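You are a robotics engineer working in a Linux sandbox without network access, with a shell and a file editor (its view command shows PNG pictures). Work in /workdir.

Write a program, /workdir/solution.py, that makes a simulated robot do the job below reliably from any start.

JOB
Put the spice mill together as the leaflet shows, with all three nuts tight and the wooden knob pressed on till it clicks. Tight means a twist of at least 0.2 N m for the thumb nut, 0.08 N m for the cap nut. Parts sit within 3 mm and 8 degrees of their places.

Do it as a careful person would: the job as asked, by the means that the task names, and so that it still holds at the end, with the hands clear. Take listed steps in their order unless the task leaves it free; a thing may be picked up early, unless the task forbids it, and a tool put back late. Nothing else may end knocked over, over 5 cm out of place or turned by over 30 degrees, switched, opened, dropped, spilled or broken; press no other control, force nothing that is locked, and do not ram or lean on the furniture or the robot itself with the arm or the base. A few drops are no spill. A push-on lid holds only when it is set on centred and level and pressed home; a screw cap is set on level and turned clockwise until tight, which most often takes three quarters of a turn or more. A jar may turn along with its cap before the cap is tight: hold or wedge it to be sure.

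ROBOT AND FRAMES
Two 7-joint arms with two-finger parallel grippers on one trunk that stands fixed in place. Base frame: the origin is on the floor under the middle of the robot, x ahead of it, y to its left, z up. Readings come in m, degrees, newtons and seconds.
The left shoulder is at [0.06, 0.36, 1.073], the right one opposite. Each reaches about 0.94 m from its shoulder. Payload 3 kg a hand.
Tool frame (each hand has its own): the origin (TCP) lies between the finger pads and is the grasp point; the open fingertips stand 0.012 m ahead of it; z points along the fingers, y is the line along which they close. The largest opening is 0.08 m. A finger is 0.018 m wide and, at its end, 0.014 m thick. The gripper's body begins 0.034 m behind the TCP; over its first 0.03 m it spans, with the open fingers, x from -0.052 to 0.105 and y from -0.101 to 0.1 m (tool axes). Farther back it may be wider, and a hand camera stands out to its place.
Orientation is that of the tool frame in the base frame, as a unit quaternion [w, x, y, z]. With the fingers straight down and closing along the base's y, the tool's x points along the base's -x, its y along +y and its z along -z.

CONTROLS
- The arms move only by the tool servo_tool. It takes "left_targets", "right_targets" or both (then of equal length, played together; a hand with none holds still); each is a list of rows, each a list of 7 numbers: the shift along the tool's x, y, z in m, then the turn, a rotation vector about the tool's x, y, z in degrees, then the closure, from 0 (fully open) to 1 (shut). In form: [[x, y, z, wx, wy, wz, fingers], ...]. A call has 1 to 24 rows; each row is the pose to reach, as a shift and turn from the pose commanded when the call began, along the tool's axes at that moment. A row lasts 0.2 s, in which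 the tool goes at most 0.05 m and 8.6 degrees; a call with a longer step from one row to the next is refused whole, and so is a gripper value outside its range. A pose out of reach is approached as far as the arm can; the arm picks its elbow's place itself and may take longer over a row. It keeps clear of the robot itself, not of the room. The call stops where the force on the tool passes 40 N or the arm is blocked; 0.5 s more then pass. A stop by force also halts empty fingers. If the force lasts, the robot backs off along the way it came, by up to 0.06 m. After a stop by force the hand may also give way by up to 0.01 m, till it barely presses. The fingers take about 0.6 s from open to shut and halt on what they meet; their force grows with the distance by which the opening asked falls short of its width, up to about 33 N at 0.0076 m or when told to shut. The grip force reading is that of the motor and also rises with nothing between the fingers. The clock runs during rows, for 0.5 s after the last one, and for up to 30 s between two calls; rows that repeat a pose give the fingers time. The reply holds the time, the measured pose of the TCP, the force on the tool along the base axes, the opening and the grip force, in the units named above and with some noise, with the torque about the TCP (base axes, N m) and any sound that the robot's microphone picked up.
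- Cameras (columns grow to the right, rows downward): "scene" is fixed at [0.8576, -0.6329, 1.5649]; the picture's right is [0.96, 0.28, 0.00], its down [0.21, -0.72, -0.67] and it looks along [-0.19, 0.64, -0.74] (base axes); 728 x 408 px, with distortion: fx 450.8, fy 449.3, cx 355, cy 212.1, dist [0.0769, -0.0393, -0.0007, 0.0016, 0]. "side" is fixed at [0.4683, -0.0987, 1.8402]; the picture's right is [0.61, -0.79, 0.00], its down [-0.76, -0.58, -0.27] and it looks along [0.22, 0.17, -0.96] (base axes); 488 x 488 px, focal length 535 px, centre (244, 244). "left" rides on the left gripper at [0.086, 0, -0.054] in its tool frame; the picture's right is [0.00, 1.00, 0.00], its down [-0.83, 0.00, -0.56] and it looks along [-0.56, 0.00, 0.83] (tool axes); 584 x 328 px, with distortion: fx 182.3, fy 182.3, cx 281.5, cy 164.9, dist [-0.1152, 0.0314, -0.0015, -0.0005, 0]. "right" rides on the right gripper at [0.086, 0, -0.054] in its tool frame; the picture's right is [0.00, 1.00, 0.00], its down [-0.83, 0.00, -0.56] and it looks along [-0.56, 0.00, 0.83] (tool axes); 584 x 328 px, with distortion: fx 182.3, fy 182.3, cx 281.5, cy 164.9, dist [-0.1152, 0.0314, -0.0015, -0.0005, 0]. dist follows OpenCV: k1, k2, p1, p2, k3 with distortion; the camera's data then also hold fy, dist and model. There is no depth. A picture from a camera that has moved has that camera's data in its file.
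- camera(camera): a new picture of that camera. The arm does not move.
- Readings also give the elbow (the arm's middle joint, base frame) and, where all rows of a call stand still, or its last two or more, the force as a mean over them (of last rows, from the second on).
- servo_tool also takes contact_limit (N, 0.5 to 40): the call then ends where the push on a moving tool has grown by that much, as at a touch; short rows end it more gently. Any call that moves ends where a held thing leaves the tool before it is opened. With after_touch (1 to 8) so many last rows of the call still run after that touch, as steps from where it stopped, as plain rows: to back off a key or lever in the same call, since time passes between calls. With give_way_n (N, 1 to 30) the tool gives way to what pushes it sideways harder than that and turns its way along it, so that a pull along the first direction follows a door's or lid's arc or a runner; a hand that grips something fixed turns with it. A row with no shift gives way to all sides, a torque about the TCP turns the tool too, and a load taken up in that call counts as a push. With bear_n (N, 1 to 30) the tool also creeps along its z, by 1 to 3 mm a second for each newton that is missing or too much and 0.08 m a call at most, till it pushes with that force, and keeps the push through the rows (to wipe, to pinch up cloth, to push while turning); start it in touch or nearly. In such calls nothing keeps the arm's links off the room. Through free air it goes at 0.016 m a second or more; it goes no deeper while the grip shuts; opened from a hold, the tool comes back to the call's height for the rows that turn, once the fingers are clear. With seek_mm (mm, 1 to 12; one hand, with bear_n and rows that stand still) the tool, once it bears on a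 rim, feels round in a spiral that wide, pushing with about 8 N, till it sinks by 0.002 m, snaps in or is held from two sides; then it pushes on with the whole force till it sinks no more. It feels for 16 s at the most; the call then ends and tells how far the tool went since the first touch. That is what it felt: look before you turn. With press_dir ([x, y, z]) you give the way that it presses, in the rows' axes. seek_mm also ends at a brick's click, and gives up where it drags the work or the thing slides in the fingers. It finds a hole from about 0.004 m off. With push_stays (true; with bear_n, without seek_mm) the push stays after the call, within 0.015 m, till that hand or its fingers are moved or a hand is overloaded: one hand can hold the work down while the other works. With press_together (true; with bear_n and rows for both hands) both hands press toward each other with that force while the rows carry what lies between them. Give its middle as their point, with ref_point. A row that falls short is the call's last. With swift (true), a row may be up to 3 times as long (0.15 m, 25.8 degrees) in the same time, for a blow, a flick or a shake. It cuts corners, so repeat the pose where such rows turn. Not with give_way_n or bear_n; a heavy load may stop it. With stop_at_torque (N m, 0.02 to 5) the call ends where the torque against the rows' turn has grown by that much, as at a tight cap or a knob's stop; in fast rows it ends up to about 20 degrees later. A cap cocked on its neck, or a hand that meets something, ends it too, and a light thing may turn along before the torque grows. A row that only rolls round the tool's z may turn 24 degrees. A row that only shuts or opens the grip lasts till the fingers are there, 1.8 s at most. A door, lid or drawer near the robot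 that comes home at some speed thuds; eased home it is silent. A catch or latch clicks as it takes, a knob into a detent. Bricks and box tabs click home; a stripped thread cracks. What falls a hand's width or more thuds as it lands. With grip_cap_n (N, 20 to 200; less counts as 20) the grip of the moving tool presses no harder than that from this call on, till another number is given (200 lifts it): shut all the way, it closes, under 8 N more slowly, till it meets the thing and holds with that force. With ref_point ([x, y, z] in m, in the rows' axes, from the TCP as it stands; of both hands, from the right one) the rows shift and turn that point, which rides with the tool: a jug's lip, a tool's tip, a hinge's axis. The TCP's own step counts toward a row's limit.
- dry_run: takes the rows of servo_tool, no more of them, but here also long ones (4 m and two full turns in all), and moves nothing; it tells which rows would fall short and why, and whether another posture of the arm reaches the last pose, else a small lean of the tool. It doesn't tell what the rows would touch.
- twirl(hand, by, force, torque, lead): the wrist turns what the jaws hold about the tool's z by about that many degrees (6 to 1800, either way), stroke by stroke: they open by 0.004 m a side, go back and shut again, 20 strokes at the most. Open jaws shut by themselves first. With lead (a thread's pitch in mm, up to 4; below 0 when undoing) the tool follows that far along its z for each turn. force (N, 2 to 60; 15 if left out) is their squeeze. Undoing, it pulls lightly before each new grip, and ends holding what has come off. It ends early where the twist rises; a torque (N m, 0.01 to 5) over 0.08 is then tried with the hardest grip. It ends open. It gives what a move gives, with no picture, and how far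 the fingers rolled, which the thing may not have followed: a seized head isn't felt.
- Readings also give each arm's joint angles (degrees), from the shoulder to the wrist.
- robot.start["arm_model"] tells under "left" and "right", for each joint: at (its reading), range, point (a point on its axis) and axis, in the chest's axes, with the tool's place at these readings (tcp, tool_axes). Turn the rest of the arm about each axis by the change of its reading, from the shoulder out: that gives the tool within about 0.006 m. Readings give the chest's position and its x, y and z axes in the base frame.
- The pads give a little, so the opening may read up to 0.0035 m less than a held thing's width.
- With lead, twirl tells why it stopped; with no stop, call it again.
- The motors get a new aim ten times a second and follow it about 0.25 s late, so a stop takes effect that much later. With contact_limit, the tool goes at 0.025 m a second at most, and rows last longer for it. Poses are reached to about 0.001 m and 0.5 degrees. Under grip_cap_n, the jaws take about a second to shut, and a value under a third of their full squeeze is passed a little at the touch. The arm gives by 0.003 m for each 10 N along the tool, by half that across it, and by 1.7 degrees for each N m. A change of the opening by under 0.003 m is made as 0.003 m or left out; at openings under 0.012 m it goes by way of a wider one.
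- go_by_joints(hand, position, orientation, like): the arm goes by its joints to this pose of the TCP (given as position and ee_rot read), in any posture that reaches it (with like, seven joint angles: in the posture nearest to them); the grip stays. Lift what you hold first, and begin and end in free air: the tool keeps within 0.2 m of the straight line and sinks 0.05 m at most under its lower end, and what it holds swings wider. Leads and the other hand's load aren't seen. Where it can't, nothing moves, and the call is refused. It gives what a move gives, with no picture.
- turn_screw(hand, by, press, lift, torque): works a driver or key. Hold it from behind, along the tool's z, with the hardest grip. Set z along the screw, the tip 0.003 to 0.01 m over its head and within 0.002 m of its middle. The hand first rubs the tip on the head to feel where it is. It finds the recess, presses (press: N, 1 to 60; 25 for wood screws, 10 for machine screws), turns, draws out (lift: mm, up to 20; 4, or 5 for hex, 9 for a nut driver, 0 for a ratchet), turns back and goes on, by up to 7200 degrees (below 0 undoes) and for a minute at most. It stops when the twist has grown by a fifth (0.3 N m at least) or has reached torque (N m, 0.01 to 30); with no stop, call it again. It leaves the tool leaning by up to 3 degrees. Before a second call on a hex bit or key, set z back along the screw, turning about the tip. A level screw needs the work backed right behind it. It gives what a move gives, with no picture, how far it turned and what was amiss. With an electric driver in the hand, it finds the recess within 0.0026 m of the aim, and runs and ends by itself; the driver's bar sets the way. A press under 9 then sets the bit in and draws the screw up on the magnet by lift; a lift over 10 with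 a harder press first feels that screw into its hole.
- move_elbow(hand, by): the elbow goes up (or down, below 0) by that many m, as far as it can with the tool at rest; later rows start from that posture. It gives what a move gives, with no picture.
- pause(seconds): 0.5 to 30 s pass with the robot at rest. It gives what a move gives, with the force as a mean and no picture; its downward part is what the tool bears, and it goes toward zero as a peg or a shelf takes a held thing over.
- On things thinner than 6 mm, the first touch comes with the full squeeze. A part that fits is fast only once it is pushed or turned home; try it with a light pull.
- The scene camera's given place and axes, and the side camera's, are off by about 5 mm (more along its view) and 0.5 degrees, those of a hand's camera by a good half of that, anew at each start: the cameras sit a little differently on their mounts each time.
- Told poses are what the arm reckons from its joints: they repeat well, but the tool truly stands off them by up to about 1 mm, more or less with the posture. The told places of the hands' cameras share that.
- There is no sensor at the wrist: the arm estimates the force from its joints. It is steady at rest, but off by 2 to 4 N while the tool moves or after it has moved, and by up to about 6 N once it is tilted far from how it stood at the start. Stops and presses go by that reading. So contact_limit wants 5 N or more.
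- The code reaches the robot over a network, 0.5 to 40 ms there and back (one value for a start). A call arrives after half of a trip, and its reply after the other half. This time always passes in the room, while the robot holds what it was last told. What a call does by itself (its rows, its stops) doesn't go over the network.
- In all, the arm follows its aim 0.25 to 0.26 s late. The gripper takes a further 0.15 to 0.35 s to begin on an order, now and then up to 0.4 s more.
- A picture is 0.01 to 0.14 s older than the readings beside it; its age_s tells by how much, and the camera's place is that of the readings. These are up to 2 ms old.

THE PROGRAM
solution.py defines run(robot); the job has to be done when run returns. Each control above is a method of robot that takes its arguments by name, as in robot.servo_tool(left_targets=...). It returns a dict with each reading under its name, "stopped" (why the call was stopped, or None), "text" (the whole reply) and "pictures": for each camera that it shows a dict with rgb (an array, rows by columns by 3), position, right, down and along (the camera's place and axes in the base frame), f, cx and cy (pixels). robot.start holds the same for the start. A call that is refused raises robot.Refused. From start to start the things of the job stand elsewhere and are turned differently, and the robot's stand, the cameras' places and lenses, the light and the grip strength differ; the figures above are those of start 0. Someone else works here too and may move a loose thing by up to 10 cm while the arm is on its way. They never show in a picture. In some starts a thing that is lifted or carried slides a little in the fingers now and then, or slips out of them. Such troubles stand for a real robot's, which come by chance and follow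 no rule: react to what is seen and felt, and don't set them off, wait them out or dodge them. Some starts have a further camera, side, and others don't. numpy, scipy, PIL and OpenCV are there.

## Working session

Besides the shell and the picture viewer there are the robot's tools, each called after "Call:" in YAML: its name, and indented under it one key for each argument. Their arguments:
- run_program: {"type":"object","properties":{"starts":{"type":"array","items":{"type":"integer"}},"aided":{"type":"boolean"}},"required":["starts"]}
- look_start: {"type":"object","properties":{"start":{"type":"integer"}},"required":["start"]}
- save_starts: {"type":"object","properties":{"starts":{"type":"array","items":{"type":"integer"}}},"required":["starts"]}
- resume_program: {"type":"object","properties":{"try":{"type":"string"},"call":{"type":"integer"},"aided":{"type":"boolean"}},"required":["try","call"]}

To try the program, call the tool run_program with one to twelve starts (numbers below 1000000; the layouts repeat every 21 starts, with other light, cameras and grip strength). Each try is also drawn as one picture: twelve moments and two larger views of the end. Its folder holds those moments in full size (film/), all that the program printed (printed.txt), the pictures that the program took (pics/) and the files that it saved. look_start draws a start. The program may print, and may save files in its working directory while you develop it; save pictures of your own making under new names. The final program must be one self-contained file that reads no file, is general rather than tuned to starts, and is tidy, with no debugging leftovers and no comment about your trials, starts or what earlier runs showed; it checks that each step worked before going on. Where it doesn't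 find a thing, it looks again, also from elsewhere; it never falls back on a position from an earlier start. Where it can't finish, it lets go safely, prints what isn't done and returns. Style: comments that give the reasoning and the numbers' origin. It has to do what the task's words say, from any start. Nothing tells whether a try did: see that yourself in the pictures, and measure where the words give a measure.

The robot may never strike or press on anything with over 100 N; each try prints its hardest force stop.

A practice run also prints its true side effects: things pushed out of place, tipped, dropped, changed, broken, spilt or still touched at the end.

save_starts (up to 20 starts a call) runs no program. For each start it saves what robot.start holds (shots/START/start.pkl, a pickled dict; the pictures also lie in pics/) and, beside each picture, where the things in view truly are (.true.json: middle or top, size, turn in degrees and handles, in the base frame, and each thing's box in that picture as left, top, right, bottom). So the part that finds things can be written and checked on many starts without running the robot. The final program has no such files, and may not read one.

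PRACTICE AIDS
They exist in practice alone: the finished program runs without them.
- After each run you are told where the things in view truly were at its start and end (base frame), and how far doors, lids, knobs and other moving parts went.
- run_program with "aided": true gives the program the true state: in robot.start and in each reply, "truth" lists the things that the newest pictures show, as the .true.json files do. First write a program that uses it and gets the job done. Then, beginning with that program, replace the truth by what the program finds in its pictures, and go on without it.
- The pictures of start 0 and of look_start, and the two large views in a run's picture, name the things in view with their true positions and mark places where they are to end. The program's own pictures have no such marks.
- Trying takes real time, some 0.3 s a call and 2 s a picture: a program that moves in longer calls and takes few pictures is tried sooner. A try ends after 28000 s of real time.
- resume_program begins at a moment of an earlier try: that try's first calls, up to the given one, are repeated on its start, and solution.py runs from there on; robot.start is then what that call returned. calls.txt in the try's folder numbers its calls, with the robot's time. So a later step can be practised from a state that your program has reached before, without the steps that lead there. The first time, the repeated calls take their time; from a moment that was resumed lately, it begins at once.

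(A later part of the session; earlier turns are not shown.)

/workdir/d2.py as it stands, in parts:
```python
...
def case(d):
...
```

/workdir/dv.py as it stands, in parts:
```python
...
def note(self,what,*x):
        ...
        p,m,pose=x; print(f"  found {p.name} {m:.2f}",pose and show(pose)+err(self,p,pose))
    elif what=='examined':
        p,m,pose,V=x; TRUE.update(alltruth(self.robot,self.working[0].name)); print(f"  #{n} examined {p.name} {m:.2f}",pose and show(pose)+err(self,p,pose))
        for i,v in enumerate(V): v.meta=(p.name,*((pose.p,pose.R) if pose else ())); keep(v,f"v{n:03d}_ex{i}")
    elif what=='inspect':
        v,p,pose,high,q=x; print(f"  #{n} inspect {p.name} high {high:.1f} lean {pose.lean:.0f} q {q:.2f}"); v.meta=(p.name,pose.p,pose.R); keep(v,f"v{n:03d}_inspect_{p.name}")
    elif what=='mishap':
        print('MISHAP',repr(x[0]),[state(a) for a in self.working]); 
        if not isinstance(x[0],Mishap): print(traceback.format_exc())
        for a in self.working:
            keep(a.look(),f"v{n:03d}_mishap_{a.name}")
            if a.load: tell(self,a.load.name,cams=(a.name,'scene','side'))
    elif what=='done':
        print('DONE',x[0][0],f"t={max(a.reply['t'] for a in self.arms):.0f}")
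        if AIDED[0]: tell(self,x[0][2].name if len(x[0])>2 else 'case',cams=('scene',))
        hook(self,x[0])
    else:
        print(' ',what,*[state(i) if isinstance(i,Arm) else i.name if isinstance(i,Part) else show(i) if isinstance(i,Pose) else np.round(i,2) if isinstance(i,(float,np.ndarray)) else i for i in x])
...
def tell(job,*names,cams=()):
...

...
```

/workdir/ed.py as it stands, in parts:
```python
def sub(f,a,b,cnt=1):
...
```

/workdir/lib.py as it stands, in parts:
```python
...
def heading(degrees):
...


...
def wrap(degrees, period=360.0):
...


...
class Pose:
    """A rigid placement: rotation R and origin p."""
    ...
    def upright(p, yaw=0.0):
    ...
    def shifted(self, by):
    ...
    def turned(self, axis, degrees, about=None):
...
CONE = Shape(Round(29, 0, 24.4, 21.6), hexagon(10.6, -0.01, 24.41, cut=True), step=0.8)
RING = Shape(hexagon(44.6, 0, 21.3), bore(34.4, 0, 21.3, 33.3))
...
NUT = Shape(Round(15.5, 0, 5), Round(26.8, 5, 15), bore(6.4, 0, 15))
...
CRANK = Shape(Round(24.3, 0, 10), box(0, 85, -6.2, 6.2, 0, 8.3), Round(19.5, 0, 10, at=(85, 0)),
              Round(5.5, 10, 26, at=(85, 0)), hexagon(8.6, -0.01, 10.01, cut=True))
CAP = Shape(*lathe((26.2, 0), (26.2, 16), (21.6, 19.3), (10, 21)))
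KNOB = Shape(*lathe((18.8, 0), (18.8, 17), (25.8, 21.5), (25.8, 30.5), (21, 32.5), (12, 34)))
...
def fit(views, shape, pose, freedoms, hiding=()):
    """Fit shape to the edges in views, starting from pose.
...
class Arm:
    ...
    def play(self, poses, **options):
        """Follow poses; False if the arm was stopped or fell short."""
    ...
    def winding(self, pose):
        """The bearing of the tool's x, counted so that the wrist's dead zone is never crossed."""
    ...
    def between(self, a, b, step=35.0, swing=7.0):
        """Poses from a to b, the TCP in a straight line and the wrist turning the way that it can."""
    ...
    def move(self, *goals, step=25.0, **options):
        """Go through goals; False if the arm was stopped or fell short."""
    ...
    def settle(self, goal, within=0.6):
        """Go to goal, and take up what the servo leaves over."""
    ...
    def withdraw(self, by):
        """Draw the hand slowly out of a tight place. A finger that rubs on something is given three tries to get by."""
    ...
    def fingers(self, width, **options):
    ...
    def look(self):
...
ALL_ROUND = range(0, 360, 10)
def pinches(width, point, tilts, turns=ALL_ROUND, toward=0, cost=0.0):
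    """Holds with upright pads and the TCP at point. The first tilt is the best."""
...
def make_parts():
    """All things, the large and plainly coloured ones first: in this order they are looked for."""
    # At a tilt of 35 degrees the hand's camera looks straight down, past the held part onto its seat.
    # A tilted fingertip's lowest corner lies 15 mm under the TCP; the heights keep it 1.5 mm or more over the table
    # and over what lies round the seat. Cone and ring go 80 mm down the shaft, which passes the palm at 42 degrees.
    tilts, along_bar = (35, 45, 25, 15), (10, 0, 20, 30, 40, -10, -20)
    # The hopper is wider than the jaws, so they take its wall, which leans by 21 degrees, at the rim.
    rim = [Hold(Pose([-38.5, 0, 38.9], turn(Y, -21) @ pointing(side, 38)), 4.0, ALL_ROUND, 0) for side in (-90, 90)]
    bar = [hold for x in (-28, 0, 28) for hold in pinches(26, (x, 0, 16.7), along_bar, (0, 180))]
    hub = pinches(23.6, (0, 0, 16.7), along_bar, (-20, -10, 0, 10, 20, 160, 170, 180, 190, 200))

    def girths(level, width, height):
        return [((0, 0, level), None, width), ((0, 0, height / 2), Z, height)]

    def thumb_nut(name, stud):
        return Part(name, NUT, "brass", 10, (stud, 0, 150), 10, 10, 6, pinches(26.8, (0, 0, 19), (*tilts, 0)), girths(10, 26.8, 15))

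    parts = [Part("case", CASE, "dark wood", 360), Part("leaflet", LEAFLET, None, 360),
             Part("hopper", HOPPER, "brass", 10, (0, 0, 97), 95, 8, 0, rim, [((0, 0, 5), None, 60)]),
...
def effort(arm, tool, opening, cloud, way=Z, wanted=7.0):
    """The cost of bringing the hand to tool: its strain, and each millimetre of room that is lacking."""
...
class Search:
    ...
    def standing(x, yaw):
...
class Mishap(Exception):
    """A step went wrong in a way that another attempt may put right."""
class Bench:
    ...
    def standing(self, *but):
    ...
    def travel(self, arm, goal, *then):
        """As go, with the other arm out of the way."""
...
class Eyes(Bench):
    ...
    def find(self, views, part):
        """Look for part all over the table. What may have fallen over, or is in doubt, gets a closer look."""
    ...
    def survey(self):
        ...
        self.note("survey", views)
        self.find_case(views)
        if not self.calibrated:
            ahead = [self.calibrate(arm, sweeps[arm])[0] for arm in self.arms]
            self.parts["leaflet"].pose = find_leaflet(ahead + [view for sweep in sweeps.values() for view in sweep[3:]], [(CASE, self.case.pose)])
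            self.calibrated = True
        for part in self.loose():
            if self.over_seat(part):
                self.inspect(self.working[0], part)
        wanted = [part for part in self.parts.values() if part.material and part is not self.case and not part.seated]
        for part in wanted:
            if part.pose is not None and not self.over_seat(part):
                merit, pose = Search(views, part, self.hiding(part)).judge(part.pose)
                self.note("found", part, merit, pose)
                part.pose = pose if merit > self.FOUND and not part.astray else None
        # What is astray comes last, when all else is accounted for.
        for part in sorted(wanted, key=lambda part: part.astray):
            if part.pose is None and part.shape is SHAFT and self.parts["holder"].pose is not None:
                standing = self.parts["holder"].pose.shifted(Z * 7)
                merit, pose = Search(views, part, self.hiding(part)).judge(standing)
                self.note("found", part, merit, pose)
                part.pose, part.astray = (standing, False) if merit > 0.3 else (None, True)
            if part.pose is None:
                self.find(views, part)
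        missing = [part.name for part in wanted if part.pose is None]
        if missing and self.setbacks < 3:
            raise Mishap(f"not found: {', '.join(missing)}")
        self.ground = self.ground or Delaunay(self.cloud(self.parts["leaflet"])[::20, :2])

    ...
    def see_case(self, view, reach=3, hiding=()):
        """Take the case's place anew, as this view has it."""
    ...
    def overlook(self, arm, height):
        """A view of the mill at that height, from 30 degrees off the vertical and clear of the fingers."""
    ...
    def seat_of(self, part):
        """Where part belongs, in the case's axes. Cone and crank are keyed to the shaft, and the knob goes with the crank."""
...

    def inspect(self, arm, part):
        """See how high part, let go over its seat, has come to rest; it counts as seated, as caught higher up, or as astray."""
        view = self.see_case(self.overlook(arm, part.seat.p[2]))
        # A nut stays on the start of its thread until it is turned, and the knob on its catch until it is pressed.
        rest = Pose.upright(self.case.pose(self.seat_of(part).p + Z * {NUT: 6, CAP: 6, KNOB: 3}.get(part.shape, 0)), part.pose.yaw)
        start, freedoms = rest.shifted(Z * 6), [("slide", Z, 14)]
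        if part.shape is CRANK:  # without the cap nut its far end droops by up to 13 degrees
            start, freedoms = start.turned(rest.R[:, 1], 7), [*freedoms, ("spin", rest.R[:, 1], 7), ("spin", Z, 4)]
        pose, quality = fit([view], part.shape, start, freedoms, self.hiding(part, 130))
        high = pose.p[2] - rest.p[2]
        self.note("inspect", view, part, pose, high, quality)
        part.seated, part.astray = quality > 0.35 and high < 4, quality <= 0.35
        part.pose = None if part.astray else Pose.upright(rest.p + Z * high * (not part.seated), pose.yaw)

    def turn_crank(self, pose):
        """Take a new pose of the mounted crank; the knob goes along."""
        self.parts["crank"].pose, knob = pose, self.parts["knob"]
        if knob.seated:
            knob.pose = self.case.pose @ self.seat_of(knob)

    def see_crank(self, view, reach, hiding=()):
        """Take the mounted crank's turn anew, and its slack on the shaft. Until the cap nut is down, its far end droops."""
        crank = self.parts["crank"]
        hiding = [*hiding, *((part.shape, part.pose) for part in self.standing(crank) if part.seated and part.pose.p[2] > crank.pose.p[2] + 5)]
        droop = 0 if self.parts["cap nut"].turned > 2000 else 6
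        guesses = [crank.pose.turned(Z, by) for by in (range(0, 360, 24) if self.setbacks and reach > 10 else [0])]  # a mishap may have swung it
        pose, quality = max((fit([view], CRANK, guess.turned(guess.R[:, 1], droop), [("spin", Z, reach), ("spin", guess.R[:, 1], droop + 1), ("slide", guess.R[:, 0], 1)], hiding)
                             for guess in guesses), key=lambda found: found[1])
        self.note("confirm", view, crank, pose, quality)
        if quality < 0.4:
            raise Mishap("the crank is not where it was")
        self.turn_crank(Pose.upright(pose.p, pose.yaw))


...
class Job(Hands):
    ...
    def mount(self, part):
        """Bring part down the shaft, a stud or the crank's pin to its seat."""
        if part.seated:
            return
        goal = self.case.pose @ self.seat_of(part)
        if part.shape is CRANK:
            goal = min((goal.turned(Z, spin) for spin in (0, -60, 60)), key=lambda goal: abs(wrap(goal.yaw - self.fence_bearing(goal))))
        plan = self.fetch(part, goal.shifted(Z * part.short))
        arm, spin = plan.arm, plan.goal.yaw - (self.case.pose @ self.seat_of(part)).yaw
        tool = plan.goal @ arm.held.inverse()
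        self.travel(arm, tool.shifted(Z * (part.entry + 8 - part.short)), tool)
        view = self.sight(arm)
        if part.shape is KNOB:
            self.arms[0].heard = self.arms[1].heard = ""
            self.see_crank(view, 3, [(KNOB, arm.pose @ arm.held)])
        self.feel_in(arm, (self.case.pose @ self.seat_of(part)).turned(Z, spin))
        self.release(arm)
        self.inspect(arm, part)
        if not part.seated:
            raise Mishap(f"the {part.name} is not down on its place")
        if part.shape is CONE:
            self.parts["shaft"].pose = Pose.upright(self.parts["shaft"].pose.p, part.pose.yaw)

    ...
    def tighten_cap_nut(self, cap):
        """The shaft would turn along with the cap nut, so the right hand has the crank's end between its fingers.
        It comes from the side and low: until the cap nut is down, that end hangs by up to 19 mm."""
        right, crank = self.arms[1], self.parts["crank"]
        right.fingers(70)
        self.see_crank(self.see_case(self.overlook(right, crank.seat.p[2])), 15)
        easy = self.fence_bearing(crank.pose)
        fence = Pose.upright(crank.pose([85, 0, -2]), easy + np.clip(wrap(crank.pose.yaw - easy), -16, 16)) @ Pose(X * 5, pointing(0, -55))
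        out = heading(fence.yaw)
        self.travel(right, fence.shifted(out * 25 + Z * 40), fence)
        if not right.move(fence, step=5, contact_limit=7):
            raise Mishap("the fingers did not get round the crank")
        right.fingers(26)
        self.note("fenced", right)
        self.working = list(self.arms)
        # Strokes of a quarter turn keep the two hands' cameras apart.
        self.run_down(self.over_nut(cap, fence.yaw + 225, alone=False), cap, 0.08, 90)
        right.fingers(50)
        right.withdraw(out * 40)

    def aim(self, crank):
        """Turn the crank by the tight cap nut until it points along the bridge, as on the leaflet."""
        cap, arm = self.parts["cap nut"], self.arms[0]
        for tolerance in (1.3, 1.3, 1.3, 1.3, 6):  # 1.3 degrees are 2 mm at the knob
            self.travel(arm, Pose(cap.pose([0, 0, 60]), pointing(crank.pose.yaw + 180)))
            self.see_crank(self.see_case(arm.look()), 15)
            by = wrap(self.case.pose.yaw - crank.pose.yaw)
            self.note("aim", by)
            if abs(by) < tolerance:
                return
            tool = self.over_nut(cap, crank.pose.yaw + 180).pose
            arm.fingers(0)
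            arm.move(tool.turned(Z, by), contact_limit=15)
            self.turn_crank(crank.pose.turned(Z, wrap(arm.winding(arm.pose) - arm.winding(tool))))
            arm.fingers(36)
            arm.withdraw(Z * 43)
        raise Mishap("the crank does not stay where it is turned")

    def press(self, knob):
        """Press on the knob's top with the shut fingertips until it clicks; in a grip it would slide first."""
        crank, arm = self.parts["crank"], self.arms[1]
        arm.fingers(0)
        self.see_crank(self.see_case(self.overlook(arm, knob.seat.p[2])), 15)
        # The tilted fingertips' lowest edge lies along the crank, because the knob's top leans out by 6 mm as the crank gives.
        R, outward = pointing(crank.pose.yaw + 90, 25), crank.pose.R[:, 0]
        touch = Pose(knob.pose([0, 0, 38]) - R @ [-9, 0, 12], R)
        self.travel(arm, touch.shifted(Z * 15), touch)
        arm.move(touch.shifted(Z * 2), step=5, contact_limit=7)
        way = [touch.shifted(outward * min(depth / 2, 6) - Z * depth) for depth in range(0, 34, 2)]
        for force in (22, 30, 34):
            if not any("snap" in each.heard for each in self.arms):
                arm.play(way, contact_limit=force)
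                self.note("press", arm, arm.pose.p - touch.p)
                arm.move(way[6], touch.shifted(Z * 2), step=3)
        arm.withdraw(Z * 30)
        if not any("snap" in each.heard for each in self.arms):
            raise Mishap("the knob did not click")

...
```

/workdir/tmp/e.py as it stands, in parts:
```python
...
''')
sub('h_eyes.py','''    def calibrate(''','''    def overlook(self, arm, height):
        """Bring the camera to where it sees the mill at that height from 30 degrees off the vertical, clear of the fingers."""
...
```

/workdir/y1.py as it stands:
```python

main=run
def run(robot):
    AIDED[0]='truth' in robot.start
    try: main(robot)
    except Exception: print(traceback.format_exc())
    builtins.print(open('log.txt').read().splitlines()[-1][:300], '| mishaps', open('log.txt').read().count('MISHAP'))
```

Call:
run_program:
  starts: [4]
  aided: true

```text
start 4: the program ran to its end; ended at 49 s after 20 calls; force stops 0; side effects: none; picture: runs/032_start4/film.png
truly, at the start (base frame, m): mill case middle [0.781, 0.046, 0.82], turned -77.0 degrees; spice drawer middle [0.625, 0.243, 0.761], turned -98.0 degrees; mill shaft middle [0.783, 0.222, 0.813], turned -73.0 degrees; cone burr middle [0.743, 0.308, 0.752], turned -103.0 degrees; ring burr middle [0.636, 0.344, 0.75], turned -124.0 degrees; brass hopper middle [0.904, 0.304, 0.761], turned -94.0 degrees; iron bridge middle [0.837, -0.152, 0.745], turned -76.0 degrees; bronze bush middle [0.756, -0.101, 0.75], turned -107.0 degrees; spacer ring middle [0.761, -0.155, 0.746], turned -105.0 degrees; crank arm middle [0.661, -0.038, 0.753], turned -79.0 degrees; thumb nut middle [0.777, -0.223, 0.748], turned -108.0 degrees; thumb nut middle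 [0.813, -0.312, 0.748], turned -85.0 degrees; cap nut middle [0.899, -0.299, 0.751], turned -82.0 degrees; wooden knob middle [0.714, -0.3, 0.757], turned -122.0 degrees; shaft holder middle [0.783, 0.222, 0.753], turned -73.0 degrees
truly, at the end (base frame, m): mill case middle [0.781, 0.046, 0.82], turned -77.0 degrees; spice drawer middle [0.625, 0.243, 0.761], turned -98.0 degrees; mill shaft middle [0.783, 0.222, 0.813], turned -73.0 degrees; cone burr middle [0.743, 0.308, 0.752], turned -103.0 degrees; ring burr middle [0.636, 0.344, 0.75], turned -124.0 degrees; brass hopper middle [0.904, 0.304, 0.761], turned -94.0 degrees; iron bridge middle [0.837, -0.152, 0.745], turned -76.0 degrees; bronze bush middle [0.756, -0.101, 0.75], turned -107.0 degrees; spacer ring middle [0.761, -0.155, 0.746], turned -105.0 degrees; crank arm middle [0.661, -0.038, 0.753], turned -79.0 degrees; thumb nut middle [0.777, -0.223, 0.748], turned -108.0 degrees; thumb nut middle [0.813, -0.312, 0.748], turned -85.0 degrees; cap nut middle [0.899, -0.299, 0.751], turned -82.0 degrees; wooden knob middle [0.714, -0.3, 0.757], turned -122.0 degrees; mill leaflet middle [1.011, 0.023, 0.873], turned -92.0 degrees; shaft holder middle [0.783, 0.222, 0.753], turned -73.0 degrees
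none start [19.7, 45.1, -25.5, 85.1, -116.8, -32.6, -71.5]
  rose False [ 736. -230.  970.] [2.3, 39.1, 4.5, 75.7, -162.2, -33.1, -35.8]
  fixed [ 736. -230.  970.] 36 [2.3, 39.1, 4.5, 75.7, -162.2, -33.1, -35.8]
  ok [30.7, 27.0, -3.8, 93.4, -14.9, 26.2, -153.9]
nolike start [19.4, 45.1, -25.1, 84.7, -117.6, -32.7, -70.6]
  rose False [ 736. -229.  970.] [1.9, 39.0, 5.3, 75.9, -163.3, -32.8, -35.0]
  fixed [ 736. -229.  970.] 36 [1.9, 39.0, 5.3, 75.9, -163.3, -32.8, -35.0]
  ok [-7.7, 35.2, 44.0, 90.0, -53.2, 37.4, -133.4]
down30 start [19.4, 45.2, -25.1, 84.7, -117.2, -32.9, -71.1]
  rose False [ 736. -229.  970.] [1.6, 38.9, 5.9, 76.0, -164.0, -32.5, -34.3]
  fixed [ 736. -229.  940.] 36 [3.8, 40.4, 1.1, 78.4, -155.5, -29.7, -41.9]
  ok [30.2, 27.0, -3.2, 93.4, -15.7, 26.4, -153.4]
tilt start [18.6, 44.7, -23.9, 85.2, -117.8, -32.1, -71.1]
  rose False [ 737. -229.  970.] [1.7, 39.2, 5.7, 75.6, -163.8, -32.8, -34.4]
  fixed [ 736. -230.  970.] 45 [-13.4, 34.9, 21.3, 88.7, -157.7, -17.9, -47.5]
  ok [30.8, 27.1, -3.8, 93.4, -15.4, 26.1, -153.4]
elbow start [19.1, 45.2, -24.6, 84.3, -118.3, -32.7, -70.0]
  rose False [ 736. -228.  970.] [2.5, 39.1, 4.5, 75.6, -162.7, -33.2, -35.1]
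  fixed [ 736. -228.  970.] 35 [2.6, 39.1, 4.4, 75.6, -162.6, -33.2, -35.1]
  ok [30.7, 27.1, -3.8, 93.3, -15.5, 26.2, -153.3]
```

```bash
cd /workdir && grep -h -A1 "unwind t" runs/0[23]*/log.txt | grep -A1 "g=[2-4][0-9]\.[0-9]" | cut -c1-200 | head -20; grep -n "go_by_joints" runs/031_start4/calls.txt | head -30 | tr '\n' ';'
```

```text
  unwind t=67 p=[674.4 271.4 795. ] F=[ 0.1 -1.4 -3. ] Mz=-0.03 w=59.5 g=33.2   [-22.5, 47.1, 21.8, 100.9, -137.0, -9.7, -82.6]
  unwound t=75 p=[ 634.6   -1.4 1070.1] F=[ 1.5  0.2 -0.9] Mz=-0.06 w=59.5 g=33.0   [40.2, 16.8, -1.9, 102.0, -40.2, 53.3, -90.7]
--
  unwind t=384 p=[ 712.2 -270.1  784. ] F=[ 0.7 -1.5 -1.3] Mz=0.11 w=25.7 g=32.7   [8.0, 43.8, -7.2, 101.2, -113.5, -0.7, -58.9]
  unwound t=389 p=[ 737.9  114.1 1069.6] F=[ 0.  -1.6 -0.4] Mz=0.16 w=25.7 g=33.2   [34.4, 36.5, 1.0, 78.8, -8.0, 29.9, -168.3]
--
--
  unwind t=106 p=[595.4 237.2 794.6] F=[ 0.6  1.7 -1.8] Mz=-0.02 w=59.7 g=22.8   [-93.6, -74.6, 132.9, 81.3, 22.0, 10.4, -132.8]
  unwound t=113 p=[ 611.2   39.  1069.6] F=[ 0.   2.2 -1.3] Mz=-0.02 w=59.7 g=22.7   [36.7, 11.1, -2.3, 116.5, -58.6, 17.9, -106.4]
--
  unwind t=189 p=[752.5 292.8 791.2] F=[-1.3  2.5 -0.4] Mz=-0.33 w=23.3 g=23.5   [-22.2, 49.2, 30.8, 102.3, -111.6, 33.0, -65.5]
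  unwound t=195 p=[ 749.7   68.6 1070.5] F=[ 0.7  2.  -0.3] Mz=-0.28 w=23.3 g=22.7   [29.0, 22.4, -5.6, 99.7, -43.3, 27.7, -114.5]
--
--
  unwind t=216 p=[621.1 368.7 791.5] F=[ 1.  -1.5 -2.4] Mz=-0.06 w=44.5 g=43.9   [74.9, 72.7, -61.9, 120.0, 21.9, 34.9, -88.3]
  unwound t=222 p=[ 756.6   57.4 1070.1] F=[-0.3 -1.8 -0.3] Mz=0.09 w=44.5 g=44.4   [31.6, 24.5, -6.8, 97.1, -61.1, 30.2, -94.4]
--
--
  unwind t=122 p=[647.9 250.6 794.7] F=[ 0.7  1.  -2.2] Mz=0.03 w=59.7 g=36.2   [4.5, 35.9, 0.9, 111.2, -137.5, 2.5, -40.8]
  unwound t=128 p=[ 612.9   73.  1069.5] F=[-0.2  2.5 -2.1] Mz=0.05 w=59.7 g=36.2   [25.9, 3.4, 3.8, 122.8, -42.0, 32.6, -109.6]
112:112 181.6 s go_by_joints;253:253 343.1 s go_by_joints;302:302 395.8 s go_by_joints;356:356 454.6 s go_by_joints;382:382 487.1 s go_by_joints;416:416 541.8 s go_by_joints;420:420 552.2 s go_by_joints;424:424 563.5 s go_by_joints;430:430 580.5 s go_by_joints;463:463 628.0 s go_by_joints;749:749 968.1 s go_by_joints;770:770 987.1 s go_by_joints;979:979 1587.7 s go_by_joints;
```

```bash
cd /workdir && cat > e_.py <<'EOF'
from ed import *
sub('e_plan.py','''    hub = pinches(23.6, (0, 0, 16.7), along_bar, (-20, -10, 0, 10, 20, 160, 170, 180, 190, 200))
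''','''    # The crank's hub turns in the fingers until it lies flat on them, at 30 degrees to its arm.
    hub = pinches(23.4, (0, 0, 16.7), along_bar, (-30, 30, 150, 210)) + pinches(25.5, (0, 0, 16.7), along_bar, (0, 180), cost=3)
''')
between('h_eyes.py','    def inspect(self','    def turn_crank','''    def fit_crank(self, view, pose, reach, droop, freedom, hiding):
        """Fit the crank on the shaft, turned by up to reach from pose. Until the cap nut is down, its far end
        droops by up to 13 degrees. After a setback it may have been swung anywhere."""
        spins = range(0, 360, 10) if self.setbacks and reach > 10 else range(-(reach // 10) * 10, reach + 1, 10)
        guesses = [pose.turned(pose.R[:, 1], droop).turned(Z, spin) for spin in spins]
        return max((fit([view], CRANK, guess, [("spin", Z, 5), ("spin", guess.R[:, 1], droop + 1), freedom(guess)], hiding)
                    for guess in guesses), key=lambda found: found[1])

    def inspect(self, arm, part, least):
        """See how high part has come to rest over its seat; it counts as seated, as caught higher up, or as astray.
        A part that is there shows 0.65 to 0.95 of its edges, and what lies round an empty seat up to 0.55 of them."""
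        view = self.see_case(self.overlook(arm, part.seat.p[2]))
        # A nut stays on the start of its thread until it is turned, and the knob on its catch until it is pressed.
        seat = self.case.pose @ self.seat_of(part)
        rest = Pose.upright(seat.p + Z * {NUT: 6, CAP: 6, KNOB: 3}.get(part.shape, 0), (seat if part.pose is None else part.pose).yaw)
        hiding = [(other.shape, other.pose) for other in self.standing(part) if other.seated or other is self.case]
        if part.shape is CRANK:
            pose, quality = self.fit_crank(view, rest.shifted(Z * 6), 20, 7, lambda _: ("slide", Z, 8), hiding)
        else:
            pose, quality = fit([view], part.shape, rest.shifted(Z * 6), [("slide", Z, 14)] + [("spin", Z, 30)] * (part.shape in (CONE, RING)), hiding)
        high = pose.p[2] - rest.p[2]
        self.note("inspect", view, part, pose, high, quality)
        part.astray = quality < least or high < -7
        part.seated = not part.astray and high < 4.5
        part.pose = None if part.astray else Pose.upright(rest.p + Z * high * (not part.seated), pose.yaw)

''')
between('h_eyes.py','    def see_crank(self',None,'''    def see_crank(self, view, reach, hiding=()):
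        """Take the mounted crank's turn anew, and its slack on the shaft."""
        crank = self.parts["crank"]
        hiding = [*hiding, *((part.shape, part.pose) for part in self.standing(crank) if part.seated and part.pose.p[2] > crank.pose.p[2] + 5)]
        droop = 1 if self.parts["cap nut"].turned > 2000 else 6
        pose, quality = self.fit_crank(view, crank.pose, reach, droop, lambda guess: ("slide", heading(guess.yaw), 1), hiding)
        self.note("confirm", view, crank, pose, quality)
        if quality < 0.5:
            raise Mishap("the crank is not where it was")
        self.turn_crank(Pose.upright(pose.p, pose.yaw))
''')
sub('h_eyes.py','''                self.inspect(self.working[0], part)
''','''                self.inspect(self.working[0], part, 0.58)
''')
sub('h_eyes.py','''            if part.pose is None:
                self.find(views, part)
''','''            if part.pose is None:
                self.find(views, part)
            if part.pose is None and part.entry and part.taken_from:
                self.inspect(self.working[0], part, 0.58 if self.setbacks < 3 else 0.5)
''')
sub('j_job.py','self.inspect(arm, part)','self.inspect(arm, part, 0.45)')
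between('j_job.py','    def aim(self','    def press(','''    def aim(self, crank):
        """Carry the crank's end, by its pin or its knob, round until it points along the bridge, as on the leaflet."""
        def grasped(hold, by=0.0):
            return crank.pose.turned(Z, by) @ hold.tool

        knob = self.parts["knob"]
        self.see_crank(self.see_case(self.overlook(self.working[0], crank.seat.p[2])), 20)
        by, cloud = wrap(self.case.pose.yaw - crank.pose.yaw), self.cloud(crank, knob)
        width, height = (25.8, 41) if knob.seated else (5.9, 27)
        holds = [hold for toward in ALL_ROUND for hold in pinches(width, (85, 0, height), (35, 25), [0], toward)]
        cost, arm, hold = min(((hold.cost + max(effort(arm, grasped(hold, angle), width + 16, cloud) for angle in (0, by / 2, by)), arm, hold)
                               for arm in self.arms for hold in holds), key=lambda option: option[0])
        self.note("aim", arm, by, cost)
        if cost == np.inf:
            raise Mishap("no hand can get at the crank")
        for tolerance in (1.3, 1.3, 2, 4):  # 1.3 degrees are 2 mm at the knob
            arm.fingers(width + 16)
            self.travel(arm, grasped(hold).shifted(Z * 35), grasped(hold), grasped(hold, by))
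            self.see_crank(self.see_case(arm.look()), 5)
            by = wrap(self.case.pose.yaw - crank.pose.yaw)
            self.note("aim", by)
            if abs(by) < tolerance:
                return
            if not arm.move(grasped(hold), step=5, contact_limit=7):
                raise Mishap("the fingers did not get round the crank's end")
            arm.fingers(0)
            # The shaft lags by the 10 degrees of slack in the crank's hexagon; going past the mark and back lines it up too.
            stops = [0, by - 10, by + 10, by] if abs(by) > 6 else [0, by]
            arm.play([grasped(hold, angle) for a, b in zip(stops, stops[1:]) for angle in np.linspace(a, b, int(abs(b - a) / 3) + 2)[1:]], contact_limit=15)
            arm.settle(grasped(hold, by), 0.4)
            self.turn_crank(crank.pose.turned(Z, wrap(arm.winding(arm.pose) - arm.winding(grasped(hold)))))
            self.note("aimed", arm)
            arm.fingers(width + 16)
            arm.withdraw(Z * 35)
        raise Mishap("the crank does not stay where it is turned")

''')
sub('j_job.py','self.see_crank(view, 3, ','self.see_crank(view, 5, ')
sub('j_job.py','crank.seat.p[2])), 15)\n        easy','crank.seat.p[2])), 20)\n        easy')
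sub('j_job.py','knob.seat.p[2])), 15)','knob.seat.p[2])), 20)')
sub('dv.py',"tell(self,x[0][2].name if len(x[0])>2 else 'case',cams=('scene',))","tell(self,x[0][2].name if len(x[0])>2 else 'case',*(('shaft','cone') if 'crank' in x[0][0] and 'turn' in x[0][0] else ()),cams=('scene',))")
sub('dv.py',"if not isinstance(x[0],Mishap): print","if not isinstance(x[0],(Mishap,self.robot.Refused)): print")
EOF
python3 e_.py; ./mk.sh && cat lib.py dv.py y1.py > solution.py && python3 -c "import solution"; cat t3.py | head -50
```

```text
# offline: is there a plan for each part in each layout?
exec(open('lib.py').read()); exec(open('dv.py').read()); del print
import types,glob,sys
def mkjob(s):
    d=pickle.load(open(f'shots/{s}/start.pkl','rb')); rb=types.SimpleNamespace(start=d); job=Job(rb)
    T=truth(*[{'truth':(lambda j:j if isinstance(j,list) else j.get('things') or j.get('truth'))(json.load(open(f)))} for f in glob.glob(f'shots/{s}/pics/*.true.json')])
    for n,p in job.parts.items():
        if n in T: p.pose=Pose.upright([*T[n].p[:2],TABLE+7*(n=='shaft')],T[n].yaw)
    job.parts['leaflet'].pose=T.get('leaflet',Pose.upright([1008,40,740],-87))@Pose([0,-96.5,0],turn(X,-30)); job.parts['leaflet'].pose.p[2]=TABLE
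    if job.parts['holder'].pose is None and 'shaft' in T: job.parts['holder'].pose=Pose.upright([*T['shaft'].p[:2],TABLE],T['shaft'].yaw)
    job.ground=Delaunay(job.cloud(job.parts['leaflet'])[::20,:2]); job.note=lambda *a:None
    return job,T
def fake(job,out):
    def pick(part,plan): plan.arm.load=part; plan.arm.held=plan.grip.inverse(); job.last=plan; part.taken_from=part.pose; part.pose=None; return True
    def set_down(arm,goal): p=arm.load; p.pose=goal; arm.load=None; out.append(f'({p.name} aside {job.last.cost:.0f} lean {goal.lean:.0f})')
    def rake(bar): bar.pose=bar.pose.shifted(-X*50); out.append('(rake)')
    def examine(part,near):
        P=part.pose; best=max(((rest,k) for rest in part.rests for k in range(0,360,part.period)),key=lambda o:max((o[0].R[2]@turn(Z,o[1])*s)@P.R[2] for s in (1,-1)[:1+part.reversible]))[0]
        yaw=P.yaw if best.lean<5 else bearing(P.R[:,2])-bearing(best.R[:,2]) if best.lean<175 else 0
        part.pose=Pose.upright([*near[:2],TABLE],yaw)@best
    job.pick,job.set_down,job.rake,job.examine=pick,set_down,rake,examine
if __name__=='__main__':
  for s in map(int,sys.argv[1:]):
    job,T=mkjob(s); out=[]; fake(job,out); t0=time.time()
    if s in (4,5,7,10,11,13,15,16,18,19): job.case.pose=job.case.pose.shifted([-20,5,0])
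    for n in ORDER:
        p=job.parts[n]
        if p.pose is None: out.append(n+' unseen'); continue
        goal=job.case.pose@job.seat_of(p)
        try: plan=job.fetch(p,goal.shifted(Z*p.short)) if n!='drawer' else job.fetch(p,job.case.pose@p.seat.shifted(-Y*14),-job.case.pose.R[:,1])
        except Mishap as e: out.append(f'!!!{e}'); p.pose=goal; p.seated=True; continue
        plan.arm.load=None; p.pose=goal; p.seated=True
        if plan.cost>9: out.append(f'{n} {plan.cost:.0f}')
    print(s,f'{time.time()-t0:.0f}s',' '.join(out),flush=True)
```

```bash
cd /workdir && cat > e_.py <<'EOF'
from ed import *
sub('h_eyes.py','[("spin", Z, 30)] * (part.shape in (CONE, RING))','[("spin", Z, 30)] * (part.shape is RING)')
EOF
python3 e_.py; ./mk.sh && cat lib.py dv.py y1.py > solution.py && python3 -c "import solution"; (timeout 500 python3 t3.py 0 1 2 3 4 5 6 7 8 9 10 & timeout 500 python3 t3.py 11 12 13 14 15 16 17 18 19 20; wait)
```

```text
11 12s 
0 12s bridge 9
1 12s 
12 18s (cone aside 5 lean 0) (bridge aside 7 lean 0) bridge 11
2 9s 
13 12s (hopper aside 0 lean 0) (rake) bridge 11
3 11s (rake)
14 11s cone 11 bridge 10
4 11s (rake) crank 10
15 14s (bridge aside 7 lean 0)
5 13s 
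16 15s (rake) (bridge aside 3 lean 0)
6 16s (rake) (bridge aside 8 lean 0)
17 11s bridge 12
7 13s (rake) (bridge aside 6 lean 0)
18 12s (rake) bridge 10
8 16s 
19 13s cone 12 (bridge aside 7 lean 0)
9 13s bridge 10
20 18s (hopper aside 1 lean 0) (cone aside 7 lean 0) (rake) bridge 11
10 13s bridge 11
```

Call:
run_program:
  starts: [21,24,27,28,34,37,40,41]
  aided: true

```text
start 21: the program ran to its end; ended at 744 s after 669 calls; force stops 0; side effects: none; picture: runs/033_start21/film.png
truly, at the start (base frame, m): mill case middle [0.765, 0.087, 0.82], turned -102.0 degrees; spice drawer middle [0.656, 0.23, 0.761], turned -90.0 degrees; mill shaft middle [0.779, 0.236, 0.813], turned -80.0 degrees; cone burr middle [0.688, 0.297, 0.752], turned -55.0 degrees; ring burr middle [0.688, 0.372, 0.75], turned -98.0 degrees; brass hopper middle [0.918, 0.339, 0.761], turned -116.0 degrees; iron bridge middle [0.839, -0.101, 0.745], turned -103.0 degrees; bronze bush middle [0.666, -0.091, 0.75], turned -62.0 degrees; spacer ring middle [0.76, -0.121, 0.746], turned -114.0 degrees; crank arm middle [0.63, -0.004, 0.753], turned -90.0 degrees; thumb nut middle [0.715, -0.176, 0.748], turned -83.0 degrees; thumb nut middle [0.772, -0.304, 0.748], turned -67.0 degrees; cap nut middle [0.745, -0.24, 0.751], turned -75.0 degrees; wooden knob middle [0.597, -0.163, 0.757], turned -93.0 degrees; shaft holder middle [0.779, 0.236, 0.753], turned -80.0 degrees
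truly, at the end (base frame, m): mill case middle [0.765, 0.087, 0.82], turned -102.0 degrees; spice drawer middle [0.742, 0.092, 0.775], turned -102.0 degrees; mill shaft middle [0.765, 0.087, 0.866], turned -72.0 degrees; cone burr middle [0.765, 0.087, 0.836], turned -131.0 degrees; ring burr middle [0.765, 0.087, 0.834], turned -162.0 degrees; brass hopper middle [0.65, 0.339, 0.774], turned -89.0 degrees; iron bridge middle [0.839, -0.101, 0.745], turned -103.0 degrees; bronze bush middle [0.666, -0.091, 0.75], turned -62.0 degrees; spacer ring middle [0.76, -0.121, 0.746], turned -114.0 degrees; crank arm middle [0.63, -0.004, 0.753], turned -90.0 degrees; thumb nut middle [0.715, -0.176, 0.748], turned -83.0 degrees; thumb nut middle [0.772, -0.304, 0.748], turned -67.0 degrees; cap nut middle [0.745, -0.24, 0.751], turned -75.0 degrees; wooden knob middle [0.597, -0.163, 0.757], turned -93.0 degrees; shaft holder middle [0.768, 0.234, 0.753], turned -66.0 degrees; star knob middle [0.67, 0.695, 0.751], turned -90.0 degrees
not done: mount the hopper; mount the bridge; mount the bush; mount the thumb nut; mount the second thumb nut; tighten the second thumb nut; tighten the thumb nut; mount the spacer; mount the crank; mount the cap nut; tighten the cap nut; turn the crank along the bridge; set the knob on; press the k | mishaps 8

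start 24: the program ran to its end; ended at 877 s after 843 calls; force stops 1, the hardest at 40 N; side effects: none; picture: runs/033_start24/film.png
truly, at the start (base frame, m): mill case middle [0.743, 0.07, 0.82], turned -105.0 degrees; spice drawer middle [0.69, 0.24, 0.761], turned -88.0 degrees; mill shaft middle [0.858, 0.214, 0.813], turned -84.0 degrees; cone burr middle [0.739, 0.315, 0.752], turned -69.0 degrees; ring burr middle [0.621, 0.35, 0.75], turned -125.0 degrees; brass hopper middle [0.844, 0.392, 0.761], turned -109.0 degrees; iron bridge middle [0.881, -0.144, 0.745], turned -89.0 degrees; bronze bush middle [0.831, -0.064, 0.75], turned -103.0 degrees; spacer ring middle [0.782, -0.083, 0.746], turned -78.0 degrees; crank arm middle [0.684, -0.118, 0.753], turned -74.0 degrees; thumb nut middle [0.799, -0.246, 0.748], turned -104.0 degrees; thumb nut middle [0.741, -0.211, 0.748], turned -112.0 degrees; cap nut middle [0.783, -0.297, 0.751], turned -72.0 degrees; wooden knob middle [0.606, -0.109, 0.757], turned -52.0 degrees
truly, at the end (base frame, m): mill case middle [0.746, 0.067, 0.82], turned -102.0 degrees; spice drawer middle [0.723, 0.072, 0.775], turned -102.0 degrees; mill shaft middle [0.726, 0.331, 0.75], turned 1.0 degrees; cone burr middle [0.727, 0.389, 0.752], turned -3.0 degrees; ring burr middle [0.621, 0.35, 0.75], turned -125.0 degrees; brass hopper middle [0.845, 0.393, 0.761], turned -109.0 degrees; iron bridge middle [0.881, -0.144, 0.745], turned -89.0 degrees; bronze bush middle [0.831, -0.064, 0.75], turned -103.0 degrees; spacer ring middle [0.782, -0.083, 0.746], turned -78.0 degrees; crank arm middle [0.684, -0.118, 0.753], turned -74.0 degrees; thumb nut middle [0.799, -0.246, 0.748], turned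 -104.0 degrees; thumb nut middle [0.741, -0.211, 0.748], turned -112.0 degrees; cap nut middle [0.783, -0.297, 0.751], turned -72.0 degrees; wooden knob middle [0.606, -0.109, 0.757], turned -52.0 degrees; star knob middle [0.67, 0.695, 0.751], turned -90.0 degrees
not done: mount the cone; mount the ring; mount the hopper; mount the bridge; mount the bush; mount the thumb nut; mount the second thumb nut; tighten the second thumb nut; tighten the thumb nut; mount the spacer; mount the crank; mount the cap nut; tighten the cap nut; turn the crank along the brid | mishaps 8

start 27: the program ran to its end; ended at 1625 s after 850 calls; force stops 1, the hardest at 40 N; side effects: none; picture: runs/033_start27/film.png
truly, at the start (base frame, m): mill case middle [0.777, 0.089, 0.82], turned -90.0 degrees; spice drawer middle [0.662, 0.221, 0.761], turned -85.0 degrees; mill shaft middle [0.776, 0.228, 0.813], turned -83.0 degrees; cone burr middle [0.758, 0.311, 0.752], turned -67.0 degrees; ring burr middle [0.709, 0.404, 0.75], turned -92.0 degrees; brass hopper middle [0.9, 0.318, 0.761], turned -89.0 degrees; iron bridge middle [0.857, -0.1, 0.745], turned -103.0 degrees; bronze bush middle [0.786, -0.108, 0.75], turned -94.0 degrees; spacer ring middle [0.731, -0.034, 0.746], turned -121.0 degrees; crank arm middle [0.708, -0.131, 0.753], turned -101.0 degrees; thumb nut middle [0.792, -0.202, 0.748], turned -110.0 degrees; thumb nut middle [0.857, -0.308, 0.748], turned -66.0 degrees; cap nut middle [0.717, -0.232, 0.751], turned -94.0 degrees; wooden knob middle [0.779, -0.283, 0.757], turned -108.0 degrees; shaft holder middle [0.776, 0.228, 0.753], turned -83.0 degrees
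truly, at the end (base frame, m): mill case middle [0.777, 0.089, 0.82], turned -90.0 degrees; spice drawer middle [0.753, 0.089, 0.775], turned -90.0 degrees; mill shaft middle [0.777, 0.089, 0.866], turned -150.0 degrees; cone burr middle [0.777, 0.089, 0.836], turned -93.0 degrees; ring burr middle [0.777, 0.089, 0.834], turned -150.0 degrees; brass hopper middle [0.778, 0.088, 0.858], turned -69.0 degrees; iron bridge middle [0.777, 0.089, 0.885], turned -90.0 degrees; bronze bush middle [0.778, 0.088, 0.89], turned -105.0 degrees; spacer ring middle [0.778, 0.088, 0.906], turned -116.0 degrees; crank arm middle [0.778, 0.047, 0.924], turned -90.0 degrees; thumb nut middle [0.777, 0.039, 0.897], turned -97.0 degrees; thumb nut middle [0.776, 0.139, 0.897], turned -87.0 degrees; cap nut middle [0.778, 0.089, 0.933], turned -88.0 degrees; wooden knob middle [0.778, 0.003, 0.937], turned -88.0 degrees; shaft holder middle [0.776, 0.228, 0.753], turned -83.0 degrees; star knob middle [0.67, 0.695, 0.751], turned -90.0 degrees
the spice mill is put together | mishaps 2

start 28: the program ran to its end; ended at 1853 s after 1045 calls; force stops 0; side effects: none; picture: runs/033_start28/film.png
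truly, at the start (base frame, m): mill case middle [0.804, 0.091, 0.82], turned -88.0 degrees; spice drawer middle [0.648, 0.158, 0.761], turned -100.0 degrees; mill shaft middle [0.811, 0.232, 0.813], turned -64.0 degrees; cone burr middle [0.741, 0.319, 0.752], turned -102.0 degrees; ring burr middle [0.689, 0.374, 0.75], turned -90.0 degrees; brass hopper middle [0.841, 0.363, 0.761], turned -89.0 degrees; iron bridge middle [0.848, -0.106, 0.745], turned -94.0 degrees; bronze bush middle [0.784, -0.06, 0.75], turned -78.0 degrees; spacer ring middle [0.686, -0.107, 0.746], turned -117.0 degrees; crank arm middle [0.622, -0.004, 0.753], turned -70.0 degrees; thumb nut middle [0.789, -0.205, 0.748], turned -108.0 degrees; thumb nut middle [0.825, -0.329, 0.748], turned -62.0 degrees; cap nut middle [0.777, -0.273, 0.751], turned -110.0 degrees; wooden knob middle [0.677, -0.219, 0.757], turned -120.0 degrees; shaft holder middle [0.811, 0.232, 0.753], turned -64.0 degrees
truly, at the end (base frame, m): mill case middle [0.789, 0.093, 0.82], turned -91.0 degrees; spice drawer middle [0.766, 0.092, 0.775], turned -91.0 degrees; mill shaft middle [0.79, 0.094, 0.866], turned -92.0 degrees; cone burr middle [0.79, 0.093, 0.836], turned -158.0 degrees; ring burr middle [0.789, 0.093, 0.834], turned -151.0 degrees; brass hopper middle [0.79, 0.092, 0.858], turned -61.0 degrees; iron bridge middle [0.79, 0.094, 0.885], turned -91.0 degrees; bronze bush middle [0.79, 0.094, 0.89], turned -107.0 degrees; spacer ring middle [0.79, 0.094, 0.906], turned -91.0 degrees; crank arm middle [0.789, 0.053, 0.924], turned -92.0 degrees; thumb nut middle [0.788, 0.043, 0.897], turned -111.0 degrees; thumb nut middle [0.791, 0.143, 0.897], turned -79.0 degrees; cap nut middle [0.79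, 0.094, 0.933], turned -114.0 degrees; wooden knob middle [0.787, 0.009, 0.937], turned -121.0 degrees; star knob middle [0.67, 0.695, 0.751], turned -90.0 degrees; shaft holder middle [0.811, 0.232, 0.753], turned -64.0 degrees
the spice mill is put together | mishaps 4

start 34: the program ran to its end; ended at 1887 s after 1145 calls; force stops 0; side effects: none; picture: runs/033_start34/film.png
truly, at the start (base frame, m): mill case middle [0.792, 0.06, 0.82], turned -117.0 degrees; spice drawer middle [0.623, 0.253, 0.761], turned -78.0 degrees; mill shaft middle [0.834, 0.25, 0.813], turned -109.0 degrees; cone burr middle [0.815, 0.323, 0.752], turned -103.0 degrees; ring burr middle [0.669, 0.393, 0.75], turned -118.0 degrees; brass hopper middle [0.777, 0.404, 0.761], turned -88.0 degrees; iron bridge middle [0.855, -0.119, 0.745], turned -75.0 degrees; bronze bush middle [0.749, -0.092, 0.75], turned -60.0 degrees; spacer ring middle [0.795, -0.157, 0.746], turned -93.0 degrees; crank arm middle [0.631, 0.009, 0.753], turned -100.0 degrees; thumb nut middle [0.762, -0.226, 0.748], turned -96.0 degrees; thumb nut middle [0.687, -0.315, 0.748], turned -75.0 degrees; cap nut middle [0.83, -0.295, 0.751], turned -127.0 degrees; wooden knob middle [0.675, -0.23, 0.757], turned -111.0 degrees; shaft holder middle [0.834, 0.25, 0.753], turned -109.0 degrees
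truly, at the end (base frame, m): mill case middle [0.787, 0.06, 0.82], turned -117.0 degrees; spice drawer middle [0.767, 0.071, 0.775], turned -117.0 degrees; mill shaft middle [0.788, 0.059, 0.866], turned -139.0 degrees; cone burr middle [0.788, 0.06, 0.836], turned -140.0 degrees; ring burr middle [0.787, 0.059, 0.834], turned -117.0 degrees; brass hopper middle [0.787, 0.059, 0.858], turned -114.0 degrees; iron bridge middle [0.787, 0.06, 0.885], turned 63.0 degrees; bronze bush middle [0.788, 0.059, 0.89], turned -107.0 degrees; spacer ring middle [0.788, 0.059, 0.906], turned -117.0 degrees; crank arm middle [0.758, 0.029, 0.924], turned -136.0 degrees; thumb nut middle [0.764, 0.015, 0.897], turned -97.0 degrees; thumb nut middle [0.81, 0.104, 0.897], turned -36.0 degrees; cap nut middle [0.788, 0.058, 0.933], turned -116.0 degrees; wooden knob middle [0.727, -0.002, 0.938], turned -84.0 degrees; star knob middle [0.67, 0.695, 0.751], turned -90.0 degrees; shaft holder middle [0.834, 0.249, 0.753], turned -109.0 degrees
not done: set the knob on; press the knob home; check the crank's turn | mishaps 9

start 37: the program ran to its end; ended at 1596 s after 777 calls; force stops 1, the hardest at 40 N; side effects: none; picture: runs/033_start37/film.png
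truly, at the start (base frame, m): mill case middle [0.79, 0.061, 0.82], turned -60.0 degrees; spice drawer middle [0.703, 0.255, 0.761], turned -120.0 degrees; mill shaft middle [0.849, 0.224, 0.813], turned -89.0 degrees; cone burr middle [0.759, 0.364, 0.752], turned -101.0 degrees; ring burr middle [0.682, 0.372, 0.75], turned -124.0 degrees; brass hopper middle [0.86, 0.39, 0.761], turned -82.0 degrees; iron bridge middle [0.848, -0.149, 0.745], turned -83.0 degrees; bronze bush middle [0.679, -0.092, 0.75], turned -62.0 degrees; spacer ring middle [0.714, -0.151, 0.746], turned -99.0 degrees; crank arm middle [0.602, -0.118, 0.753], turned -76.0 degrees; thumb nut middle [0.713, -0.269, 0.748], turned -113.0 degrees; thumb nut middle [0.781, -0.218, 0.748], turned -71.0 degrees; cap nut middle [0.896, -0.272, 0.751], turned -60.0 degrees; wooden knob middle [0.659, -0.159, 0.757], turned -102.0 degrees; star knob middle [0.67, 0.695, 0.751], turned -90.0 degrees
truly, at the end (base frame, m): mill case middle [0.756, 0.073, 0.82], turned -61.0 degrees; spice drawer middle [0.735, 0.062, 0.775], turned -61.0 degrees; mill shaft middle [0.756, 0.073, 0.866], turned -122.0 degrees; cone burr middle [0.756, 0.073, 0.836], turned -126.0 degrees; ring burr middle [0.756, 0.073, 0.834], turned 178.0 degrees; brass hopper middle [0.755, 0.073, 0.858], turned -124.0 degrees; iron bridge middle [0.756, 0.073, 0.885], turned -61.0 degrees; bronze bush middle [0.757, 0.073, 0.89], turned -45.0 degrees; spacer ring middle [0.756, 0.073, 0.906], turned -74.0 degrees; crank arm middle [0.776, 0.037, 0.924], turned -62.0 degrees; thumb nut middle [0.731, 0.116, 0.897], turned -99.0 degrees; thumb nut middle [0.78, 0.029, 0.897], turned -74.0 degrees; cap nut middle [0.757, 0.073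, 0.933], turned -42.0 degrees; wooden knob middle [0.796, -0.002, 0.937], turned -97.0 degrees; star knob middle [0.67, 0.695, 0.751], turned -90.0 degrees
the spice mill is put together | mishaps 1

start 40: the program ran to its end; ended at 1860 s after 1017 calls; force stops 0; side effects: none; picture: runs/033_start40/film.png
truly, at the start (base frame, m): mill case middle [0.793, 0.077, 0.82], turned -60.0 degrees; spice drawer middle [0.705, 0.232, 0.761], turned -89.0 degrees; mill shaft middle [0.83, 0.222, 0.813], turned -88.0 degrees; cone burr middle [0.793, 0.285, 0.752], turned -82.0 degrees; ring burr middle [0.691, 0.317, 0.75], turned -123.0 degrees; brass hopper middle [0.939, 0.329, 0.761], turned -64.0 degrees; iron bridge middle [0.83, -0.116, 0.745], turned -97.0 degrees; bronze bush middle [0.732, -0.053, 0.75], turned -96.0 degrees; spacer ring middle [0.762, -0.181, 0.746], turned -89.0 degrees; crank arm middle [0.643, -0.096, 0.753], turned -84.0 degrees; thumb nut middle [0.713, -0.108, 0.748], turned -84.0 degrees; thumb nut middle [0.765, -0.266, 0.748], turned -62.0 degrees; cap nut middle [0.78, -0.317, 0.751], turned -113.0 degrees; wooden knob middle [0.591, -0.236, 0.757], turned -66.0 degrees
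truly, at the end (base frame, m): mill case middle [0.764, 0.083, 0.82], turned -61.0 degrees; spice drawer middle [0.743, 0.072, 0.775], turned -61.0 degrees; mill shaft middle [0.764, 0.082, 0.866], turned -66.0 degrees; cone burr middle [0.764, 0.083, 0.836], turned -4.0 degrees; ring burr middle [0.763, 0.083, 0.834], turned -61.0 degrees; brass hopper middle [0.763, 0.082, 0.858], turned -20.0 degrees; iron bridge middle [0.764, 0.083, 0.885], turned -61.0 degrees; bronze bush middle [0.764, 0.082, 0.89], turned -76.0 degrees; spacer ring middle [0.764, 0.082, 0.906], turned -62.0 degrees; crank arm middle [0.783, 0.043, 0.924], turned -63.0 degrees; thumb nut middle [0.74, 0.127, 0.897], turned -87.0 degrees; thumb nut middle [0.787, 0.039, 0.897], turned -30.0 degrees; cap nut middle [0.764, 0.081, 0.933], turned -50.0 degrees; wooden knob middle [0.803, 0.004, 0.936], turned -40.0 degrees; star knob middle [0.67, 0.695, 0.751], turned -90.0 degrees
the spice mill is put together | mishaps 2

start 41: the program ran to its end; ended at 1953 s after 1145 calls; force stops 0; side effects: none; picture: runs/033_start41/film.png
truly, at the start (base frame, m): mill case middle [0.774, 0.083, 0.82], turned -100.0 degrees; spice drawer middle [0.637, 0.235, 0.761], turned -104.0 degrees; mill shaft middle [0.776, 0.254, 0.813], turned -82.0 degrees; cone burr middle [0.85, 0.28, 0.752], turned -76.0 degrees; ring burr middle [0.637, 0.381, 0.75], turned -102.0 degrees; brass hopper middle [0.938, 0.359, 0.761], turned -109.0 degrees; iron bridge middle [0.831, -0.149, 0.745], turned -70.0 degrees; bronze bush middle [0.695, -0.104, 0.75], turned -118.0 degrees; spacer ring middle [0.74, -0.167, 0.746], turned -52.0 degrees; crank arm middle [0.631, -0.001,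 0.753], turned -122.0 degrees; thumb nut middle [0.71, -0.229, 0.748], turned -86.0 degrees; thumb nut middle [0.766, -0.282, 0.748], turned -99.0 degrees; cap nut middle [0.906, -0.214, 0.751], turned -59.0 degrees; wooden knob middle [0.631, -0.136, 0.757], turned -79.0 degrees; shaft holder middle [0.776, 0.254, 0.753], turned -82.0 degrees
truly, at the end (base frame, m): mill case middle [0.774, 0.084, 0.82], turned -101.0 degrees; spice drawer middle [0.751, 0.088, 0.775], turned -101.0 degrees; mill shaft middle [0.775, 0.084, 0.866], turned -44.0 degrees; cone burr middle [0.774, 0.084, 0.836], turned -102.0 degrees; ring burr middle [0.774, 0.084, 0.834], turned -161.0 degrees; brass hopper middle [0.774, 0.084, 0.858], turned -109.0 degrees; iron bridge middle [0.774, 0.085, 0.885], turned 79.0 degrees; bronze bush middle [0.774, 0.084, 0.89], turned -86.0 degrees; spacer ring middle [0.775, 0.084, 0.906], turned -33.0 degrees; crank arm middle [0.765, 0.043, 0.924], turned -104.0 degrees; thumb nut middle [0.764, 0.035, 0.897], turned -93.0 degrees; thumb nut middle [0.784, 0.133, 0.897], turned -67.0 degrees; cap nut middle [0.775, 0.084, 0.933], turned -42.0 degrees; wooden knob middle [0.754, 0.001, 0.937], turned -72.0 degrees; shaft holder middle [0.775, 0.253, 0.753], turned -82.0 degrees; star knob middle [0.67, 0.695, 0.751], turned -90.0 degrees
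the spice mill is put together | mishaps 4
```

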